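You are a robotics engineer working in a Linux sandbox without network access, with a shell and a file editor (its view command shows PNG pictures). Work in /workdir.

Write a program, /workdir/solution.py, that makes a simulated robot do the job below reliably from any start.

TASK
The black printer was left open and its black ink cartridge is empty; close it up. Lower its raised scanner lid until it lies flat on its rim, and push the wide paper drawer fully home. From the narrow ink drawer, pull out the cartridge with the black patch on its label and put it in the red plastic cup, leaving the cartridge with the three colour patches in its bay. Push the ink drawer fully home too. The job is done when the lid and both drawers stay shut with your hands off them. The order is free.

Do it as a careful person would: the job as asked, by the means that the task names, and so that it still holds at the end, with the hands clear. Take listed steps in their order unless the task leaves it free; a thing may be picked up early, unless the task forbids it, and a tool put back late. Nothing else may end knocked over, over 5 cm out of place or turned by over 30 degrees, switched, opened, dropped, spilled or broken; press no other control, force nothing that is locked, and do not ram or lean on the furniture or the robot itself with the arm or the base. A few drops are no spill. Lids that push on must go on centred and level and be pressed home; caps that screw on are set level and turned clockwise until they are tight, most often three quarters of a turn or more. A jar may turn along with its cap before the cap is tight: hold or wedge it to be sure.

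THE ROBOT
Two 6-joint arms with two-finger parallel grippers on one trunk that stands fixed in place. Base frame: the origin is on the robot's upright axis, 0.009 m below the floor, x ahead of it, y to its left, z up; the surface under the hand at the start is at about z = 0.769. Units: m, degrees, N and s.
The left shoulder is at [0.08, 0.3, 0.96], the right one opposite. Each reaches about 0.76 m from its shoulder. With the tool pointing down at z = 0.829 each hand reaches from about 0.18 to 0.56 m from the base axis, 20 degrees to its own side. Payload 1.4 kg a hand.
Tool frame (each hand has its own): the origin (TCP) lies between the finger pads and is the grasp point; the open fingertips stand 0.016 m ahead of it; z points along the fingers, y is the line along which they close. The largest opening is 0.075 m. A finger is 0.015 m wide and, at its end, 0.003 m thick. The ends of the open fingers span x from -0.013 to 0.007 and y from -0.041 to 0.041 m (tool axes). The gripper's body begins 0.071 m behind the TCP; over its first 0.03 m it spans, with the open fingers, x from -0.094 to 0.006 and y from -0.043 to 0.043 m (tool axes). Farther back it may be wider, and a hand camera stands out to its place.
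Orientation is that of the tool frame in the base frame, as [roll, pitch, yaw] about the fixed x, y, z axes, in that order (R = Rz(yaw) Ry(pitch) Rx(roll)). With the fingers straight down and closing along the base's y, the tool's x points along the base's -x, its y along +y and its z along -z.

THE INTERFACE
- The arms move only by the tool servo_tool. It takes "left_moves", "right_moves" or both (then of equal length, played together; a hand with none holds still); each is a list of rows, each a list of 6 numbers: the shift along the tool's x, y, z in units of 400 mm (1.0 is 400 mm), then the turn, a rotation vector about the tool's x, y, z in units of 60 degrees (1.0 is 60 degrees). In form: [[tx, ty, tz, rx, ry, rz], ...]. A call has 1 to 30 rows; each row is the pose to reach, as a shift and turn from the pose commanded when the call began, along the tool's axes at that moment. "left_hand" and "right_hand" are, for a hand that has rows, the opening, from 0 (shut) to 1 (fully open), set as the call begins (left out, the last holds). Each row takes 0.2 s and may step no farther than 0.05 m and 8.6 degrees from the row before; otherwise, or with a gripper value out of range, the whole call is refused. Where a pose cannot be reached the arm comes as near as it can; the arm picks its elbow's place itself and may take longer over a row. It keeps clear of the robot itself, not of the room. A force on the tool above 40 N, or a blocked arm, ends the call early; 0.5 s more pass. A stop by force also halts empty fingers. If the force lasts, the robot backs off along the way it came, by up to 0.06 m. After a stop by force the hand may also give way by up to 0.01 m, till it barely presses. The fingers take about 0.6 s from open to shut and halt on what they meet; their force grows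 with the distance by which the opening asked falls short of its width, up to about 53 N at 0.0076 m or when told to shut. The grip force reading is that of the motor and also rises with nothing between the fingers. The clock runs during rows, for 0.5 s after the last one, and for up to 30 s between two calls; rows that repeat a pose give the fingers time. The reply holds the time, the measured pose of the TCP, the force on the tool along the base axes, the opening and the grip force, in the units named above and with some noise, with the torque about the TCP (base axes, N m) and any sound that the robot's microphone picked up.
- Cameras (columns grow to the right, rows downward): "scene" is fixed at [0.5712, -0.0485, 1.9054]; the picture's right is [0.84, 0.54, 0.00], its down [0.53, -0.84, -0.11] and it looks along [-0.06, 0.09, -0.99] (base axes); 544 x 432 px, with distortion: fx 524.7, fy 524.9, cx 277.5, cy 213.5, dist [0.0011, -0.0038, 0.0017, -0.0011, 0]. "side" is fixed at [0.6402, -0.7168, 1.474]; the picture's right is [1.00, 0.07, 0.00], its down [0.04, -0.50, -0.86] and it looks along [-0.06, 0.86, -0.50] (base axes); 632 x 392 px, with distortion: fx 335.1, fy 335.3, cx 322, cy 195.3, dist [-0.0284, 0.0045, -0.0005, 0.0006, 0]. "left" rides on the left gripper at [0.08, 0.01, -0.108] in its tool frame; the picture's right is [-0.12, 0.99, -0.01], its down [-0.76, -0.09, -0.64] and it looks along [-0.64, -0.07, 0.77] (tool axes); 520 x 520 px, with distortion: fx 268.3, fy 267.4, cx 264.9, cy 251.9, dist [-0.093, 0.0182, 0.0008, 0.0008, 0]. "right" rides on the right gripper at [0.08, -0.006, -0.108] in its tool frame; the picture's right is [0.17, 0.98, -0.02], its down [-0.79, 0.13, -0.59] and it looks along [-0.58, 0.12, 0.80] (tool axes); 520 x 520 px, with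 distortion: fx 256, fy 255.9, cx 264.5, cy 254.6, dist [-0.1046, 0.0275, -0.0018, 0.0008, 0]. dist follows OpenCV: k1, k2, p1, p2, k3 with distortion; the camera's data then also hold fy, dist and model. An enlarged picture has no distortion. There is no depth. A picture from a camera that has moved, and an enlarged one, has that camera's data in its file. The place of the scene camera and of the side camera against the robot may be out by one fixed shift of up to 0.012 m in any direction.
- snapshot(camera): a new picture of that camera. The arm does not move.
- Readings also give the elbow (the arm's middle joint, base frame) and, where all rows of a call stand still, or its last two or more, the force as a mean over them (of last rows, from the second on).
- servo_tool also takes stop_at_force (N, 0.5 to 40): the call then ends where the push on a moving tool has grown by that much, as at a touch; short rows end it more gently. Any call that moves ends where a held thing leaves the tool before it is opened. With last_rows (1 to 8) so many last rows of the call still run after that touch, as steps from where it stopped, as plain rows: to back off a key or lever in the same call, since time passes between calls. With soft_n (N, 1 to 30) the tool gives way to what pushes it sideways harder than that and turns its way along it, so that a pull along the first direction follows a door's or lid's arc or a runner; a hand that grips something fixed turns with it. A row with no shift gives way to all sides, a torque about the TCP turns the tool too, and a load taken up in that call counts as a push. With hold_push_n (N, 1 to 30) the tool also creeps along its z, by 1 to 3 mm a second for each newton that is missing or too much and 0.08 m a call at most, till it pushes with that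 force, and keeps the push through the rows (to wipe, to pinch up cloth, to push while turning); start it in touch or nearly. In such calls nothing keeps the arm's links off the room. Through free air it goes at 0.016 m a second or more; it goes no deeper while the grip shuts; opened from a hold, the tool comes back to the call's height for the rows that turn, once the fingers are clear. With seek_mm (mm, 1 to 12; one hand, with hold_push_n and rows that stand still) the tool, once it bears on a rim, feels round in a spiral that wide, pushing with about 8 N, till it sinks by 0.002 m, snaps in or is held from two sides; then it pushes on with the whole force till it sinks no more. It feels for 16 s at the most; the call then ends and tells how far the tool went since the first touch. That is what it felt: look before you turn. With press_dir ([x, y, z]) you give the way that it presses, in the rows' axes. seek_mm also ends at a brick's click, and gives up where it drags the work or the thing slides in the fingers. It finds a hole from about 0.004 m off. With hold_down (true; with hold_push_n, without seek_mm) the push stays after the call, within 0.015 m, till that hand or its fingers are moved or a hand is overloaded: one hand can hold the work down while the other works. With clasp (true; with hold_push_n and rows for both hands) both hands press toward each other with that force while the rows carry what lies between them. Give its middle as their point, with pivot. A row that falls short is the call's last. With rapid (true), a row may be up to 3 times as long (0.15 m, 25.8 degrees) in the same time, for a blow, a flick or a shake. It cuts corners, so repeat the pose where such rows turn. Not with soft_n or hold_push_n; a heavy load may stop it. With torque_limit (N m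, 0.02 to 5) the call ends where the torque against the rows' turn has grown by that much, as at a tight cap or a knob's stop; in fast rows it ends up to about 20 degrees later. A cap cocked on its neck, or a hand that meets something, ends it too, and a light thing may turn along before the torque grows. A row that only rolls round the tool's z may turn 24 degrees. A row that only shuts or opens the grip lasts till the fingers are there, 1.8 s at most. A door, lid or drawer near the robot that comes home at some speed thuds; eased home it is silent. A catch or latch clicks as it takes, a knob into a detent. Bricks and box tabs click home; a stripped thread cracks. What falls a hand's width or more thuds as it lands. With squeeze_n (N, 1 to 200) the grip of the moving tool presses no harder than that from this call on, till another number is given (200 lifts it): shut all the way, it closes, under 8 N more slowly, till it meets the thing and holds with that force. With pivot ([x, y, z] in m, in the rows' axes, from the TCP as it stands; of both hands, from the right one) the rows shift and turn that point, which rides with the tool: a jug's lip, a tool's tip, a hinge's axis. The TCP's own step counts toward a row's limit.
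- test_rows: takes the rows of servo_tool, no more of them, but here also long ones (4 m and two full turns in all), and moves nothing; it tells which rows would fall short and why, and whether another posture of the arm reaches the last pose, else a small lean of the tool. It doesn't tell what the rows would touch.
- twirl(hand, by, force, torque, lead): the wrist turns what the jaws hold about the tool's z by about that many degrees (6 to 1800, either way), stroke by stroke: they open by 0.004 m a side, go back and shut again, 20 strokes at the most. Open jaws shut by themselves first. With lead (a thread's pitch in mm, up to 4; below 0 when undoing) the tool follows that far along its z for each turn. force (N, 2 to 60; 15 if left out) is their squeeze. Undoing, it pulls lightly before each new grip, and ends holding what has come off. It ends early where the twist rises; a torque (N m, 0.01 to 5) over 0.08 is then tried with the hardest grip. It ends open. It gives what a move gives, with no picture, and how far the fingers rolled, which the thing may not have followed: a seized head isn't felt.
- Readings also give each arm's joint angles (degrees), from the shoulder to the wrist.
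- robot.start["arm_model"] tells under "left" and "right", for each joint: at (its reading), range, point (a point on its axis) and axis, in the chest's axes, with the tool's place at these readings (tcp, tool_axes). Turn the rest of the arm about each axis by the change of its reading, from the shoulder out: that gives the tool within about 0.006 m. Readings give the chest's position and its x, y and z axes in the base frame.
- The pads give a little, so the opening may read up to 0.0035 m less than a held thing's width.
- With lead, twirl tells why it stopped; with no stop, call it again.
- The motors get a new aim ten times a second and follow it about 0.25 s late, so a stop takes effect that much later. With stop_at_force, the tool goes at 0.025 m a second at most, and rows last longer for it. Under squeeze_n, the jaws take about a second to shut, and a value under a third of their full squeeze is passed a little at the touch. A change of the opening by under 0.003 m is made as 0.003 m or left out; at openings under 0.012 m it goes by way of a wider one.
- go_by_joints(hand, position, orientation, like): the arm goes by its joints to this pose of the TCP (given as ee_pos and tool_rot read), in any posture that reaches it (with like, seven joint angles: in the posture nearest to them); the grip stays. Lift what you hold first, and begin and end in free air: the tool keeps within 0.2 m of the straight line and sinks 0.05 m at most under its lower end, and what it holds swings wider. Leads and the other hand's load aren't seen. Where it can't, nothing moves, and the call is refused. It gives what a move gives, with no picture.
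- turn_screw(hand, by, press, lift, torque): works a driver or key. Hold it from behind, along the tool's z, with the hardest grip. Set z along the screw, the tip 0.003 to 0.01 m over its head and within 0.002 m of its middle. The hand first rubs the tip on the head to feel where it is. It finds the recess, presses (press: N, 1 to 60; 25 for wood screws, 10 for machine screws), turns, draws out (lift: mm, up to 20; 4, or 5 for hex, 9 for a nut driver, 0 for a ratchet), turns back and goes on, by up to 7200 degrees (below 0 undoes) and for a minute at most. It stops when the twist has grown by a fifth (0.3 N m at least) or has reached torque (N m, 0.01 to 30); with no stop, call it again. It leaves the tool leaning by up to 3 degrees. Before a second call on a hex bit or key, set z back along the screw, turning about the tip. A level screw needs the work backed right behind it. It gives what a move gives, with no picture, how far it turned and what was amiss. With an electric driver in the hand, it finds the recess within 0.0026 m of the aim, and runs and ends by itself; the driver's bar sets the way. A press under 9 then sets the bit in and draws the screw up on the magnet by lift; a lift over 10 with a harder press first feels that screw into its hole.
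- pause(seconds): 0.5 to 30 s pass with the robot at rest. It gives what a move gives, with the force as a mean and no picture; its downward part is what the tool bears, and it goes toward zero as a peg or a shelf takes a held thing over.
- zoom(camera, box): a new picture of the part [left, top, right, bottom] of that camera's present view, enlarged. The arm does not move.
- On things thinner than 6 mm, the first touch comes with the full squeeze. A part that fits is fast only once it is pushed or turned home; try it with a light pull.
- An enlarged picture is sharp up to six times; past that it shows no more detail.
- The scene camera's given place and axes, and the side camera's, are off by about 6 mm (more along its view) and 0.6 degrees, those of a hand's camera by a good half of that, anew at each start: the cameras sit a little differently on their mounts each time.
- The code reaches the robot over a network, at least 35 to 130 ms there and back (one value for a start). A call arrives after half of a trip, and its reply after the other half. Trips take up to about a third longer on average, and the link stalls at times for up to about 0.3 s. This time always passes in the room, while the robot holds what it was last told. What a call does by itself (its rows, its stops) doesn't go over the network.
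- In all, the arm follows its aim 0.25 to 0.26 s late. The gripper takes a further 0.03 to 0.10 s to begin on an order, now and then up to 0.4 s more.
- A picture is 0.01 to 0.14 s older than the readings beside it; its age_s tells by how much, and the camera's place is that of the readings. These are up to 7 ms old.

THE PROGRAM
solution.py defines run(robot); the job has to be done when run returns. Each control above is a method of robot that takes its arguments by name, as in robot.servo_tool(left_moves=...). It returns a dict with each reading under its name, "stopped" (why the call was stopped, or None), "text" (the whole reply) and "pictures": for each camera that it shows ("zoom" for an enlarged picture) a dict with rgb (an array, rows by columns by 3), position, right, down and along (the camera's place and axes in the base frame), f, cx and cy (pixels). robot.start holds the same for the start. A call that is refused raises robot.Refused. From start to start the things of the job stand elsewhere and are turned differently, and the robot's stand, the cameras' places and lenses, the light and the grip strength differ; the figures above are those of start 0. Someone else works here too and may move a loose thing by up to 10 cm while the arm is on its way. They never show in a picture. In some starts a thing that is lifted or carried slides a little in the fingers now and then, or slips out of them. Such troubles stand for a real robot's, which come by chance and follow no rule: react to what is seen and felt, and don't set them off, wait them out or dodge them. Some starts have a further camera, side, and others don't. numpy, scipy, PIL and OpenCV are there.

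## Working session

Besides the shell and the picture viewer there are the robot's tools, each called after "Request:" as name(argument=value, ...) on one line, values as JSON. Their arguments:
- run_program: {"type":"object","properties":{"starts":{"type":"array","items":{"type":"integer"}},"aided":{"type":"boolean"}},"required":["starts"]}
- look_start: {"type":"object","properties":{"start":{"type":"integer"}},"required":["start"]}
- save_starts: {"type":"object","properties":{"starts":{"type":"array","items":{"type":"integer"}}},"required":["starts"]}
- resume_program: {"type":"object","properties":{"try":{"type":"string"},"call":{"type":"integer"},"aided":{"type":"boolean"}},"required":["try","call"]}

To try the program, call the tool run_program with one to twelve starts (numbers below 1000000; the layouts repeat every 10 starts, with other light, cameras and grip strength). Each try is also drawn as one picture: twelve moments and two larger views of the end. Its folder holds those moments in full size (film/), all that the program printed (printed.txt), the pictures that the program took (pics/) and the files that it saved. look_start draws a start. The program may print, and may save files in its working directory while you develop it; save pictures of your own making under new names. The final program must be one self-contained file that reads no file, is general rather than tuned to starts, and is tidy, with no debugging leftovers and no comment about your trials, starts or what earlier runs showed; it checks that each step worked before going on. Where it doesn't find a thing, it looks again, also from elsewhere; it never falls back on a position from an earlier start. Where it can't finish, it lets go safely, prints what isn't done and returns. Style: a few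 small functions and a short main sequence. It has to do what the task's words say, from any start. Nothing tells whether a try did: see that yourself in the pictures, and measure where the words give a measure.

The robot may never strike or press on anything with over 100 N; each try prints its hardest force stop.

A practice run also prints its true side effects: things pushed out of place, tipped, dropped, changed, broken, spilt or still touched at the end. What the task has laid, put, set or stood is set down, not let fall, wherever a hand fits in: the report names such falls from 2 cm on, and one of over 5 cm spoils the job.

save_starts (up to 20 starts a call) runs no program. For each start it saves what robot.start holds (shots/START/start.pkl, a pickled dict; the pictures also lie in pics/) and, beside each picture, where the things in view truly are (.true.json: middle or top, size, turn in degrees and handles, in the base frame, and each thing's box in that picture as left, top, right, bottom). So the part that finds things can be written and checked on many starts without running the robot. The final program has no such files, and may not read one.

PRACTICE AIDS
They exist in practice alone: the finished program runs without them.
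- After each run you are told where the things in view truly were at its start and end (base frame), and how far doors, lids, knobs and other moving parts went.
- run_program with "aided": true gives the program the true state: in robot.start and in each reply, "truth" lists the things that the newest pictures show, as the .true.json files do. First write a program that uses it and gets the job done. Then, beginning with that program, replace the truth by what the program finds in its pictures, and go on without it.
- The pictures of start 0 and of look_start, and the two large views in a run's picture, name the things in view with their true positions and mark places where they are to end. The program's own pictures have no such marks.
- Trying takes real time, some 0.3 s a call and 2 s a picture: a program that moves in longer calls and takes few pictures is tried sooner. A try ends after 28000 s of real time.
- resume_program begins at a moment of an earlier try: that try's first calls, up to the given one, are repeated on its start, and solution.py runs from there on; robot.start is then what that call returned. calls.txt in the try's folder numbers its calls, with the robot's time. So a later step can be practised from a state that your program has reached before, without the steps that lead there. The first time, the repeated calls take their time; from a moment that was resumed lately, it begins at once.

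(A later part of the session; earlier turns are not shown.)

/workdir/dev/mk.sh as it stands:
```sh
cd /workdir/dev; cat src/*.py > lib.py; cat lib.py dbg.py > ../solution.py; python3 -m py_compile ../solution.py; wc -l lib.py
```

```bash
cd /workdir/dev && cat src/20_vision.py; cat dbg.py; cat slips.py; cat drops.py; cat ed.py
```

```text
# ---------------------------------------------------------------- pictures

class View:
    """A picture with its camera's geometry."""

    def __init__(self, picture):
        self.rgb = cv2.GaussianBlur(np.asarray(picture["rgb"], np.float32), (0, 0), 0.6)
        self.white = self.rgb.min(axis=2)
        self.place = np.array(picture["position"], float)
        axes = np.array([picture["right"], picture["down"], picture["along"]]).T
        self.axes = Rotation.from_matrix(axes).as_matrix()
        self.f = np.array([picture["f"], picture.get("fy", picture["f"])])
        self.centre = np.array([picture["cx"], picture["cy"]])
        self.dist = np.array(picture.get("dist", np.zeros(5)), float)
        self.size = np.array(self.white.shape[::-1])

    def project(self, points):
        q = (points - self.place) @ self.axes
        x, y = (np.clip(q[..., i] / np.maximum(q[..., 2], 1e-3), -1.7, 1.7) for i in (0, 1))
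        k1, k2, p1, p2 = self.dist[:4]
        r = x * x + y * y
        gain = 1 + k1 * r + k2 * r * r
        return np.stack([x * gain + 2 * p1 * x * y + p2 * (r + 2 * x * x),
                         y * gain + 2 * p2 * x * y + p1 * (r + 2 * y * y)], -1) * self.f + self.centre

    def rays(self, pixels):
        lens = np.array([[self.f[0], 0, self.centre[0]], [0, self.f[1], self.centre[1]], [0, 0, 1]])
        xy = cv2.undistortPoints(np.array(pixels, float).reshape(-1, 1, 2), lens, self.dist)[:, 0]
        return unit(np.c_[xy, np.ones(len(xy))] @ self.axes.T)

    def on_level(self, pixels, z):
        rays = self.rays(pixels)
        return self.place + rays * (z - self.place[2]) / rays[:, 2:]

    def scale(self, point):
        """Pixels per metre at a point."""
        return self.f[0] / max((point - self.place) @ self.axes[:, 2], 0.02)

    def box(self, points):
        """The part of the picture that holds the points."""
        pixels = self.project(points)
        low = np.clip(pixels.min(axis=0) - 6, 0, self.size - 40)
        return [int(n) for n in (*low, *np.clip(pixels.max(axis=0) + 6, low + 40, self.size))]


def sample(image, pixels):
    return map_coordinates(image, [pixels[..., 1], pixels[..., 0]], order=1, cval=np.nan)


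def take_picture(robot, camera, box=None):
    if box is None:
        return View(robot.snapshot(camera=camera)["pictures"][camera])
    return View(robot.zoom(camera=camera, box=box)["pictures"]["zoom"])


def placed(edges, origin, axes=np.eye(3)):
    """Edges, each a point with the ways along it and to its bright side, moved into another frame."""
    return edges @ axes.T + np.outer((1, 0, 0), origin)


def find_edges(view, image, edges, reach):
    """The dark-to-bright step nearest to each expected edge: which were found, their pixels and normals."""
    pixels, ahead, bright = (view.project(edges[:, 0] + 1e-3 * way) for way in (0, edges[:, 1], edges[:, 2]))
    normals = unit(ahead - pixels + 1e-9)[:, ::-1] * (1, -1)
    normals *= np.sign(np.sum(normals * (bright - pixels), axis=1, keepdims=True))
    steps = np.arange(-np.ceil(reach) - 1, np.ceil(reach) + 1.1, 0.25)
    profile = sample(image, pixels[:, None] + steps[:, None] * normals[:, None])
    rise, steps = np.nan_to_num(profile[:, 8:] - profile[:, :-8]), steps[4:-4]
    peak = np.argmax(rise * (1 - 0.4 * (steps / steps[-1]) ** 2), axis=1)
    height = rise[np.arange(len(rise)), peak]
    weight = np.maximum(rise - 0.6 * height[:, None], 0) * (abs(steps - steps[peak, None]) < 2) + 1e-9
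    found = (height > 6) & (peak > 0) & (peak < len(steps) - 1)
    return found, pixels + (weight @ steps / weight.sum(axis=1))[:, None] * normals, normals


def fit_outline(view, image, outline, spread, reaches):
    """The x, within about its spread, for which the edges outline(x) lie on those of an image.

    Edges are sought within each of the reaches in turn. Also tells for each if it is met; NaN out of sight.
    """
    x = np.zeros(len(spread))
    scale = view.scale(outline(x)[:, 0].mean(axis=0))
    for reach in np.maximum(2, scale * np.array(reaches)):
        found, pixels, normals = find_edges(view, image, outline(x), reach)

        def misses(x):
            return np.sum((view.project(outline(x)[:, 0]) - pixels) * normals, axis=1)

        for _ in range(3):
            weight = found / (1 + (misses(x) / (0.3 * reach)) ** 2)
            x = least_squares(lambda y: np.r_[misses(y * spread) * weight, y], x / spread).x * spread
    met = found & (abs(misses(x)) < max(1, 0.0007 * scale))
    return x, np.where(np.isfinite(sample(image, pixels)), met, np.nan)


def share(met, fewest):
    """The share of the edges in sight that are met; it is less where too few are in sight."""
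    return np.nansum(met) / max(np.isfinite(met).sum(), fewest)


# ---------------------------------------------------------------- finding the printer

def label_pairs():
    """(bright, dark) pairs of points on and beside the labels, from the point between them."""
    pairs = []
    for v, s in grid((-0.0153, 0.0153), (-1, 1)):
        pairs += [[(u, v + s * 0.007, 0), (u, v + s * 0.015, 0)] for u in (-0.016, -0.004, 0.004, 0.016)]
        pairs += [[(0, v + s * 0.005, 0), (s * 0.032, v, 0)], [(s * 0.019, v, 0), (s * 0.031, v, 0)]]
    return np.array(pairs)


def paper_pairs(u):
    """The same for the paper, with its front edge u behind the point between the labels."""
    pairs = [[(0.006, v, 0), (-0.006, v, 0)] for v in np.linspace(-0.1, 0.1, 11)]
    pairs += [[(d, s * 0.101, 0), (d, s * 0.114, 0)] for d, s in grid((0.006, 0.012, 0.018), (-1, 1))]
    return np.array(pairs) + (u, -INK_V, PAPER_Z - CARTRIDGE_TOP)


def bright_spots(view, scale):
    """Pixels of bright things no wider than a label."""
    size, step = int(0.035 * scale) | 1, max(1, int(0.003 * scale))
    around = cv2.morphologyEx(view.white, cv2.MORPH_OPEN, np.ones((size, size)))
    mask = view.white + 25 > 1.5 * (around + 25)
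    mask[0, 0] = True
    return np.argwhere(mask[::step, ::step])[:, ::-1] * float(step)


def match_front(view, guesses):
    """Of (places between the labels, printer axes), the one that best explains the picture."""
    level = np.log(view.white + 25)

    def contrast(places, axes, pairs):
        points = places[:, None] + pairs.reshape(-1, 3) @ np.swapaxes(axes, -1, -2)
        values = sample(level, view.project(points))
        return np.nan_to_num(np.tanh(values[:, ::2] - values[:, 1::2])).mean(axis=1)

    kept = []
    for places, axes in guesses:
        score = contrast(places, axes, label_pairs())
        best = np.argsort(-score)[:25]
        kept.append((score[best], places[best], np.broadcast_to(axes, (len(places), 3, 3))[best]))
    score, places, axes = (np.concatenate(column) for column in zip(*kept))
    gaps = np.arange(-0.085, 0.02, 0.004)
    paper = np.array([contrast(places, axes, paper_pairs(u)) for u in gaps])
    best = np.argmax(score + paper.max(axis=0))
    if score[best] < 0.45 or paper[:, best].max() < 0.4:
        raise Trouble("the printer's drawers are not seen")
    return places[best], axes[best], gaps[paper[:, best].argmax()]


def rectangle(u, v, z, size):
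    return [(u + a * size[0] / 2, v + b * size[1] / 2, z) for a, b in ((-1, -1), (1, -1), (1, 1), (-1, 1))]


def edge_points(corners, sides=(0, 1, 2, 3), spacing=0.003, bright=1):
    """Edges along sides of a counter-clockwise quadrangle that is brighter (1) or darker (-1) than its ground."""
    corners = np.array(corners)
    normal = bright * unit(np.cross(corners[1] - corners[0], corners[3] - corners[0]))
    rows = []
    for a, b in ((corners[i], corners[(i + 1) % 4]) for i in sides):
        points = np.linspace(a, b, max(3, int(np.linalg.norm(b - a) / spacing)) + 2)[1:-1]
        rows += [(point, unit(b - a), np.cross(normal, unit(b - a))) for point in points]
    return np.array(rows)


class Printer:
    """Where the printer stands and how far its parts are open."""

    def __init__(self, origin, axes, ink, paper):
        self.origin, self.axes, self.ink, self.paper = origin, axes, ink, paper
        self.lid = LID_TRAVEL  # until it is measured
        self.black_bay, self.seated = 0, True
        self.lift = np.zeros(3)  # of the black cartridge, where it has slipped back into its bay
        self.patch_ends = None

    def point(self, local):
        return self.origin + np.asarray(local, float) @ self.axes.T

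    def local(self, points):
        return (points - self.origin) @ self.axes

    def label(self, v=None):
        """The middle of the black cartridge's label, or the point level with it at v."""
        return np.array([CARTRIDGE_U - self.ink, BAYS_V[self.black_bay] if v is None else v, CARTRIDGE_TOP])

    def gap(self, part):
        """How far the fingertip has to go to shut "ink", "paper" or "lid"."""
        return np.radians(self.lid) * LID_REACH if part == "lid" else getattr(self, part)

    def with_gap(self, part, gap):
        changed = copy.copy(self)
        setattr(changed, part, np.degrees(gap / LID_REACH) if part == "lid" else gap)
        return changed

    def push_spot(self, part, v, gap):
        """Where the fingertip bears on a part that is open by gap, and the way that it pushes."""
        if part == "lid":
            lid_axes = turn([0, np.degrees(gap / LID_REACH), 0])
            spot, way = HINGE + lid_axes @ (-LID_REACH, 0, LID_TOP), -lid_axes[:, 2]
        else:
            spot, way = np.array(DRAWER_FRONTS[part]) - (gap, 0, 0), (1, 0, 0)
        return self.point(spot + np.multiply.outer(v, (0, 1, 0))), self.axes @ way

    def label_edges(self, bay):
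        """The outlines of a label and, once it is known, of its patch, from the label's middle."""
        outlines = [edge_points(rectangle(0, 0, 0, LABEL))]
        if self.patch_ends:
            patch = rectangle(self.patch_ends[bay] * PATCH_U, 0, 0, PATCH)
            outlines.append(edge_points(patch, spacing=0.002, bright=-1))
        return outlines

    def edges(self):
        """Sharp edges with the drawers shut, of the display, black cartridge, colour cartridge and paper."""
        black, colour = ([placed(part, (CARTRIDGE_U, BAYS_V[bay], CARTRIDGE_TOP)) for part in self.label_edges(bay)]
                         for bay in (self.black_bay, 1 - self.black_bay))
        paper = edge_points(rectangle(PAPER_U + 0.012, 0, PAPER_Z, (0.024, PAPER_WIDTH)), (0, 2, 3), 0.004)
        display = edge_points(DISPLAY_CORNERS, spacing=0.005, bright=-1)
        return [display, np.vstack(black) if self.seated else colour[0], colour[-1], paper]


def fit_front(view, printer, origin, axes, slack, reaches):
    """Refine the printer's pose in a picture: origin, axes, both drawers' openings, shares of its edges met.

    slack tells how far the first guess may be off in height, level, ink drawer and paper drawer.
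    """
    parts, pivot = printer.edges(), printer.label()
    height, level, ink, paper = slack

    def pose(x):
        new_axes = turn(x[3:6]) @ axes
        return origin + axes @ pivot + x[:3] - new_axes @ pivot, new_axes

    def outline(x):
        shifts = [(0, 0, 0), (-printer.ink - x[6], 0, 0), (x[8] - printer.ink - x[6], x[9], 0),
                  (-printer.paper - x[7], x[10], 0)]
        return placed(np.vstack([placed(part, shift) for part, shift in zip(parts, shifts)]), *pose(x))

    spread = (0.05, 0.05, height, level, level, 10, ink, paper, 0.0007, 0.0005, 0.001)
    x, met = fit_outline(view, view.white, outline, spread, reaches)
    shares = [share(part, 15) for part in np.split(met, np.cumsum([*map(len, parts)])[:3])]
    return (*pose(x), printer.ink + x[6], printer.paper + x[7], shares)


def read_labels(view, printer):
    """Which bay holds the black cartridge, and at which end each label has its patches."""
    ends, colourful = [], []
    for v in BAYS_V:
        spots = printer.label(v) + grid((-PATCH_U, PATCH_U), (-0.0054, 0, 0.0054), (0,))
        pixels = view.project(printer.point(spots[:, None] + grid((-0.003, 0, 0.003), (-0.001, 0, 0.001), (0,))))
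        colours = np.stack([sample(view.rgb[..., c], pixels).mean(axis=1) for c in range(3)], -1).reshape(2, 3, 3)
        end = int(np.argmin(colours.min(axis=2).mean(axis=1)))
        hues = colours[end] - colours[end].mean(axis=1, keepdims=True)
        ends.append(2 * end - 1)
        colourful.append(hues.std(axis=0).mean())
    if not max(colourful) > 2 * min(colourful) + 3:
        raise Trouble("the cartridges' labels cannot be told apart")
    return int(np.argmin(colourful)), ends


def lift_in_bay(view, printer):
    """How far the black cartridge's label is seen from its seated place, or None where it is not over its bay."""
    edges = np.vstack(printer.label_edges(printer.black_bay))

    def fit(height):
        def outline(x):
            return placed(edges, printer.point(printer.label() + height * UP + x[:3]), printer.axes @ turn(x[3:]))

        x, met = fit_outline(view, view.white, outline, (0.002, 0.004, 0.003, 4, 4, 4), (0.007, 0.004, 0.002, 0.001))
        return np.mean(met == 1) - 10 * np.linalg.norm(x[:3]), height * UP + x[:3]

    score, lift = max(map(fit, np.arange(0, 0.037, 0.006)), key=lambda result: result[0])
    return lift if score > 0.55 else None


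def lid_angle(view, printer):
    """The angle at which the lid's front edge ends the printer's dark outline in a picture from the front; or None."""
    angles = np.arange(-3, LID_TRAVEL + 3, 0.5)
    edge = grid((-LID_LENGTH,), np.linspace(-0.17, 0.17, 35), (LID_TOP,))
    swung = HINGE + edge @ turn(np.outer(-angles, (0, 1, 0)))
    level = sample(np.log(view.white + 15), view.project(printer.point(swung)))
    rise = np.nan_to_num(np.tanh(level[6:] - level[:-6]))
    score = rise.sum(axis=1) / np.maximum(np.count_nonzero(rise, axis=1), 15)
    clear = np.flatnonzero(score > max(0.4, 0.7 * score.max()))
    return angles[clear[-1] + 2] if len(clear) else None


def printer_in(view):
    """The printer, roughly, as a fixed camera shows it."""
    label_z = ROUGH_DESK_Z + CARTRIDGE_TOP
    places = view.on_level(bright_spots(view, view.scale(view.on_level(view.centre, label_z)[0])), label_z)
    middle, axes, gap = match_front(view, [(places, turn(UP * yaw)) for yaw in range(-111, 112, 3)])
    ink = 0.96 * INK_TRAVEL
    printer = Printer(None, axes, ink, PAPER_U - (CARTRIDGE_U - ink) - gap)
    printer.origin = middle - axes @ printer.label(INK_V)
    return printer


def printer_near(view, printer):
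    """The printer's origin and axes, roughly, in a hand's picture whose pose is some degrees out."""
    sight = printer.point(printer.label(INK_V)) - view.place
    rays = view.rays(bright_spots(view, view.scale(view.place + sight)))
    rays = np.vstack([unit(sight), rays[rays @ unit(sight) > np.cos(np.radians(20))]])
    swing = turn(np.degrees(np.cross(unit(sight), rays)) / 2)
    guesses = [(view.place + rays * np.linalg.norm(sight) * stretch, swing @ turn(unit(sight) * roll) @ printer.axes)
               for stretch, roll in grid((0.86, 0.93, 1, 1.07, 1.15), range(-9, 10, 3))]
    middle, axes, _ = match_front(view, guesses)
    return middle - axes @ printer.label(INK_V), axes


def camera_shift(view, place, axes, opening):
    """How far a hand's camera sits from its given place (tool axes), by its fingers' outline; or None."""
    rows = []
    for side, (i, count) in itertools.product((1, -1), ((0, 3), (2, 12), (3, 10))):
        a, b = (FINGER_OUTLINE[i:i + 2] + (0, opening / 2, 0)) * (1, side, 1)
        rows += [(p, unit(b - a), np.cross((side, 0, 0), unit(b - a))) for p in np.linspace(a, b, count + 2)[1:-1]]
    shift, met = fit_outline(view, view.white, lambda x: placed(np.array(rows), place - axes @ x, axes),
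                             (0.01, 0.01, 0.01), (0.01, 0.006, 0.004, 0.002, 0.001))
    return shift if np.mean(met == 1) > 0.8 else None


import pickle as _pk, contextlib as _cl, sys as _sys, time as _time, traceback as _tb
np.set_printoptions(precision=4,suppress=True,linewidth=200)
LOG=[]; _S={'T':{},'room':None,'n':0}
def truth_printer(T):
    l=T['printer scanner lid']; h=np.array(T['printer paper drawer']['handles'][0]); o=np.array(l['pivot'])
    Q=turn(UP*heading(o-h)); pr=Printer(o-Q@HINGE,Q,T['printer ink drawer']['now'],T['printer paper drawer']['now']); pr.lid=l['now']
    return pr
def _f(v,k=1,d=1): return '['+' '.join('%.*f'%(d,x*k) for x in np.ravel(v))+']'
def _log(*a): print(*a,file=_S['out'],flush=True)
class _Spy:
    def __init__(s,r): s.r=r; s.start=r.start; s.Refused=r.Refused; s.note(r.start)
    def note(s,rep):
        for t in rep.get('truth') or []: _S['T'][t['name']]=t
        if 'left_ft_force' in rep: _S['rep']=rep
        for l in rep['text'].split('\n'):
            if 'heard' in l: _log('   ',l)
        if rep.get('stopped') or 'out of reach' in rep['text']: _log('   STOP',rep.get('stopped'),[l for l in rep['text'].split('\n') if not l.startswith(('left_','right_','chest','clock'))])
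    def __getattr__(s,n):
        def f(**k):
            rep=getattr(s.r,n)(**k); _S['n']+=1; s.note(rep); return rep
        return f
def _wrap(owner,name,after):
    g=getattr(owner,name) if owner else globals()[name]
    def f(*a,**k):
        who=_sys._getframe(1).f_code.co_name
        if who in('slide','travel','from_above'): who=_sys._getframe(2).f_code.co_name+'/'+who
        r=g(*a,**k); after(who,r,*a,**k); return r
    setattr(owner,name,f) if owner else globals().__setitem__(name,f)
def _mv(who,r,arm,*a,**k):
    pr=_S['room'].printer; T=_S['T']; s='%d %s %s'%(_S['n'],arm.side[0],who)
    if pr: s+=' tip%s err%s'%(_f(pr.local(arm.tip()),1e3),_f((arm.tip()-fingertip(arm.base,arm.goal))@pr.axes,1e3))
    s+=' dq%s op%.1f'%(_f(arm.aim-arm.reading-arm.give,1,2),arm.opening*1e3)
    if 'push' in k: s+=' F%.1f'%np.linalg.norm(k['push'])
    if pr: s+=' ft'+_f(np.array(_S['rep'][arm.side+'_ft_force'])@pr.axes,1,0)
    if T:
        tp=_S.setdefault('tp',truth_printer(T)); c=T['black ink cartridge']
        t=' | i%.1f p%.1f l%.1f c%s t%s cup%s pr%s'%(T['printer ink drawer']['now']*1e3,T['printer paper drawer']['now']*1e3,T['printer scanner lid']['now'],_f(tp.local(np.array(c['centre'])),1e3,0),c.get('tilt'),_f(tp.local(np.array(T['plastic cup']['centre'])),1e3,0),_f(truth_printer(T).origin-tp.origin,1e3,0))
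        if t!=_S.get('t'): s+=t
        _S['t']=t
    _log(s)
def _vw(who,v,o,*a,**k):
    v2=copy.copy(v); v2.white=None; v2.rgb=v.rgb.round().astype(np.uint8); room=_S['room']
    LOG.append(dict(who=who,view=v2.__dict__,n=_S['n'],printer=room.printer and copy.deepcopy(room.printer.__dict__),cup=room.cup and dict(room.cup.__dict__),T=copy.deepcopy(_S['T']),pose=o.pose() if isinstance(o,Arm) else None,opening=getattr(o,'opening',None),cam=getattr(o,'side',None) or a[0]))
    _log('  view',len(LOG)-1,who,LOG[-1]['cam'])
_wrap(Arm,'move',_mv); _wrap(Arm,'view',_vw); _wrap(Room,'view',_vw)
_learn=Arm.learn
def _l(arm,place,axes,*a,**k):
    p,R=arm.pose(); r=_learn(arm,place,axes,*a,**k); Q=_S['room'].printer.axes
    _log('  learn surprise',_f((place-p)@Q,1e3),_f(turn_vector(axes@R.T)@Q),'offs',_f(arm.offsets),'shift',_f(arm.base-ARM_BASES[arm.side],1e3,0)); return r
Arm.learn=_l
_wrap(None,'fit_front',lambda w,r,*a,**k:_log('  fit',_f(r[2:4],1e3),_f(r[4],1,2)))
_wrap(None,'camera_shift',lambda w,r,*a,**k:_log('  mount',r is not None and _f(r,1e3)))
_wrap(None,'lid_angle',lambda w,r,*a,**k:_log('  lid',r))
_wrap(None,'cup_in',lambda w,r,*a,**k:_log('  cup',r and (_f(_S['room'].printer.local(r.foot),1e3),round(r.size,3))))
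_wrap(None,'plan',lambda w,r,*a,**k:_log('  plan',w,'%.2f'%r[0],_f(r[1],1,2)))
_wrap(Room,'__init__',lambda w,r,room,*a:_S.__setitem__('room',room))
_run=run
def run(robot):
    _S['out']=open('out.txt','w'); t=_time.process_time()
    try: _run(_Spy(robot))
    except Exception: _log(_tb.format_exc()); print('CRASH',_tb.format_exc()[-300:])
    _log('cpu',_time.process_time()-t); _pk.dump(LOG,open('log.pkl','wb'))
_wrap(None,'shift_against_cup',lambda w,r,v,m,ax,s:_log('  slid',_f(r@ax,1e3)))
_wrap(None,'lift_in_bay',lambda w,r,*a:_log('  lift',w,r is not None and _f(r,1e3)))

_sl=Arm.slide; _H=[0.066,0.082,0.096]
def _slide(arm,*a,**k):
    _sl(arm,*a,**k)
    if _sys._getframe(1).f_code.co_name=='pull_cartridge' and _H and _S['room'].printer.local(arm.tip())[2]>_H[0]:
        _H.pop(0); arm.hold=None; arm.move(opening=0.027,rest=3); arm.gripping=False
        raise Trouble('staged slip')
Arm.slide=_slide

_put=put_in_cup; _D=[0]
def put_in_cup(room,arm):
    pr=room.printer; k=_D[0]; _D[0]+=1
    if k>=1: return _put(room,arm)
    rng=np.random.default_rng(int(pr.origin[0]*1e6)+k)
    while True:
        p=pr.point((rng.uniform(-0.16,-0.06),rng.uniform(-0.42,-0.25),0))
        if np.linalg.norm(p-room.cup.foot)>0.1: break
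    _,*ang=plan_release(room,arm,arm.hold,p+0.04*UP)
    tip,ax=arm.hold.pose(p+0.09*UP,*ang)
    if k==0: ax=turn(turn(ang[0]*UP)[:,0]*42)@ax
    travel(room,arm,reach_for(arm.base,tip,ax))
    arm.move(opening=0.05,rest=4); arm.move(opening=0,rest=3)
    _put(room,arm)
_wrap(None,'find_fallen',lambda w,r,room:_log('  fallen',_f(room.printer.local(r[0]),1e3),round(r[1]),r[2],{k:_S['T']['black ink cartridge'][k] for k in('yaw','tilt')}))
_wrap(None,'is_filled',lambda w,r,*a:_log('  filled',r))
_wrap(None,'bay_is_filled',lambda w,r,*a:_log('  bay',r))
def rep(f,*pairs):
    p='/workdir/dev/src/'+[x for x in __import__('os').listdir('/workdir/dev/src') if x.startswith(f)][0] if f[0].isdigit() else f
    s=open(p).read()
    for pr in pairs:
        if len(pr)==2:
            assert pr[0] in s,pr[0]; s=s.replace(pr[0],pr[1])
        else:
            a=s.index(pr[0]); b=s.index(pr[1],a+1) if pr[1] else len(s); s=s[:a]+pr[2]+s[b:]
    open(p,'w').write(s)
```

```bash
cd /workdir/dev && sh mk.sh && tail -3 ../solution.py | cut -c1-150 && cat summ.py
```

```text
1326 lib.py
    _log('cpu',_time.process_time()-t); _pk.dump(LOG,open('log.pkl','wb'))
_wrap(None,'shift_against_cup',lambda w,r,v,m,ax,s:_log('  slid',_f(r@ax,1e3)))
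_wrap(None,'lift_in_bay',lambda w,r,*a:_log('  lift',w,r is not None and _f(r,1e3)))
import sys,glob,re
for d in sorted(glob.glob(f'/workdir/runs/{sys.argv[1]}_*'),key=lambda d:int(d.split('start')[1])):
    L=open(d+'/out.txt').read().split('\n'); print('==',d.split('/')[-1],open(d+'/printed.txt').read().strip()[-200:] if glob.glob(d+'/printed.txt') else '')
    c=None; last=None; o=[]; cups=[]; F=[]
    for i,l in enumerate(L):
        m=re.search(r' c\[([^]]*)\] t(\d+) cup\[([^]]*)\]',l)
        if m:
            c=[float(x) for x in m[1].split()]+[float(m[2])]; k=[int(x) for x in m[3].split()]
            if not cups or max(abs(a-b) for a,b in zip(k,cups[-1][1]))>2: cups.append((l.split()[0],k))
        t=re.search(r'tip\[([^]]*)\] err\[([^]]*)\].* op([-\d.]+)',l)
        if t and c and re.search('pull|put|pick|hover|lower',l) and float(t[3])<26:
            tip=[float(x) for x in t[1].split()]; r=[round(c[j]-tip[j]) for j in range(3)]+[round(c[3]),round(float(t[3]))]
            if not last or max(abs(a-b) for a,b in zip(r,last))>4: o.append(f"{l.split()[0]}{l.split()[1]} {l.split()[2][:4]} z{c[2]:.0f}{r}"); last=r
        if 'heard' in l:
            n=L[i+1]; f=re.search(r' F([\d.]+)',n); t=re.search(r'tip\[([^]]*)\]',n); F.append(l.split(':')[1]+(' F'+f[1] if f else '')+(' [%d %d %d]'%tuple(round(float(x)) for x in t[1].split()) if t else ''))
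        if 'STOP' in l or 'cup None' in l or 'mount False' in l or 'Error' in l: print('  ',l[:150])
    if o: print('  ',' '.join(o).replace(', ',' '),'| cup',' '.join(f'{n}{k}' for n,k in cups).replace(',',''))
    print('  ',*F)
```

Request:
run_program(starts=[45], aided=true)

```text
start 45: the program ran to its end; ended at 182 s after 123 calls; force stops 0; side effects: none; picture: runs/026_start45/film.png
truly, at the start (base frame, m): printer scanner lid middle [0.397, 0.694, 0.999], turned to 35.5 degrees (shut 0.0, open 70.0); printer paper drawer middle [0.313, 0.594, 0.778], slid to 0.08 (shut 0.0, open 0.29); black ink cartridge middle [0.352, 0.421, 0.811], turned 140.0 degrees; plastic cup middle [0.371, 0.232, 0.803], turned -121.0 degrees; printer ink drawer middle [0.367, 0.415, 0.8], slid to 0.1 (shut 0.0, open 0.1); colour ink cartridge middle [0.376, 0.401, 0.811], turned -40.0 degrees; printer head clean key middle [0.282, 0.514, 0.875], slid to -0.0 (shut 0.0, open 0.003); printer test page key middle [0.261, 0.532, 0.875], slid to -0.0 (shut 0.0, open 0.003); printer scan key middle [0.239, 0.55, 0.875], slid to -0.0 (shut 0.0, open 0.003); printer photo key middle [0.218, 0.568, 0.875], slid to -0.0 (shut 0.0, open 0.003); stack of copy paper middle [0.319, 0.6, 0.782], turned -40.0 degrees; printer copy key middle [0.197, 0.586, 0.875], slid to -0.0 (shut 0.0, open 0.003); printer output tray middle [0.354, 0.642, 0.803], slid to 0.0 (shut 0.0, open 0.15); desk pencil drawer middle [0.656, 0.119, 0.698], slid to 0.0 (shut 0.0, open 0.28); printer power key middle [0.175, 0.604, 0.875], slid to -0.0 (shut 0.0, open 0.003); printer middle [0.369, 0.66, 0.832], turned -40.0 degrees
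truly, at the end (base frame, m): printer scanner lid middle [0.377, 0.67, 0.905], turned to -0.0 degrees (shut 0.0, open 70.0); printer paper drawer middle [0.365, 0.655, 0.778], slid to 0.0 (shut 0.0, open 0.29); black ink cartridge middle [0.371, 0.232, 0.821], turned 140.0 degrees; plastic cup middle [0.371, 0.231, 0.803], turned -121.0 degrees; printer ink drawer middle [0.431, 0.491, 0.8], slid to 0.0 (shut 0.0, open 0.1); printer head clean key middle [0.282, 0.514, 0.875], slid to -0.0 (shut 0.0, open 0.003); printer test page key middle [0.261, 0.532, 0.875], slid to -0.0 (shut 0.0, open 0.003); printer scan key middle [0.239, 0.55, 0.875], slid to -0.0 (shut 0.0, open 0.003); printer photo key middle [0.218, 0.568, 0.875], slid to -0.0 (shut 0.0, open 0.003); printer copy key middle [0.197, 0.586, 0.875], slid to -0.0 (shut 0.0, open 0.003); printer power key middle [0.175, 0.604, 0.875], slid to -0.0 (shut 0.0, open 0.003); colour ink cartridge middle [0.44, 0.478, 0.811], turned -40.0 degrees
truly, parts that move: printer scanner lid turns from 0 (shut) to 70 (open) degrees: 35.5 at the start, -0 to 35.5 on the way, -0 at the end; printer paper drawer slides from 0 (shut) to 290 (open) mm: 80 at the start, 0 to 80 on the way, 0 at the end; printer ink drawer slides from 0 (shut) to 100 (open) mm: 100 at the start, -0 to 100 on the way, 0 at the end; printer head clean key slides from 0 (shut) to 3 (open) mm: -0 at the start, -0 to -0 on the way, -0 at the end; printer test page key slides from 0 (shut) to 3 (open) mm: -0 at the start, -0 to -0 on the way, -0 at the end; printer scan key slides from 0 (shut) to 3 (open) mm: -0 at the start, -0 to -0 on the way, -0 at the end; printer photo key slides from 0 (shut) to 3 (open) mm: -0 at the start, -0 to -0 on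 the way, -0 at the end; printer copy key slides from 0 (shut) to 3 (open) mm: -0 at the start, -0 to -0 on the way, -0 at the end
The printer is closed up and the cartridge is in the cup.
```

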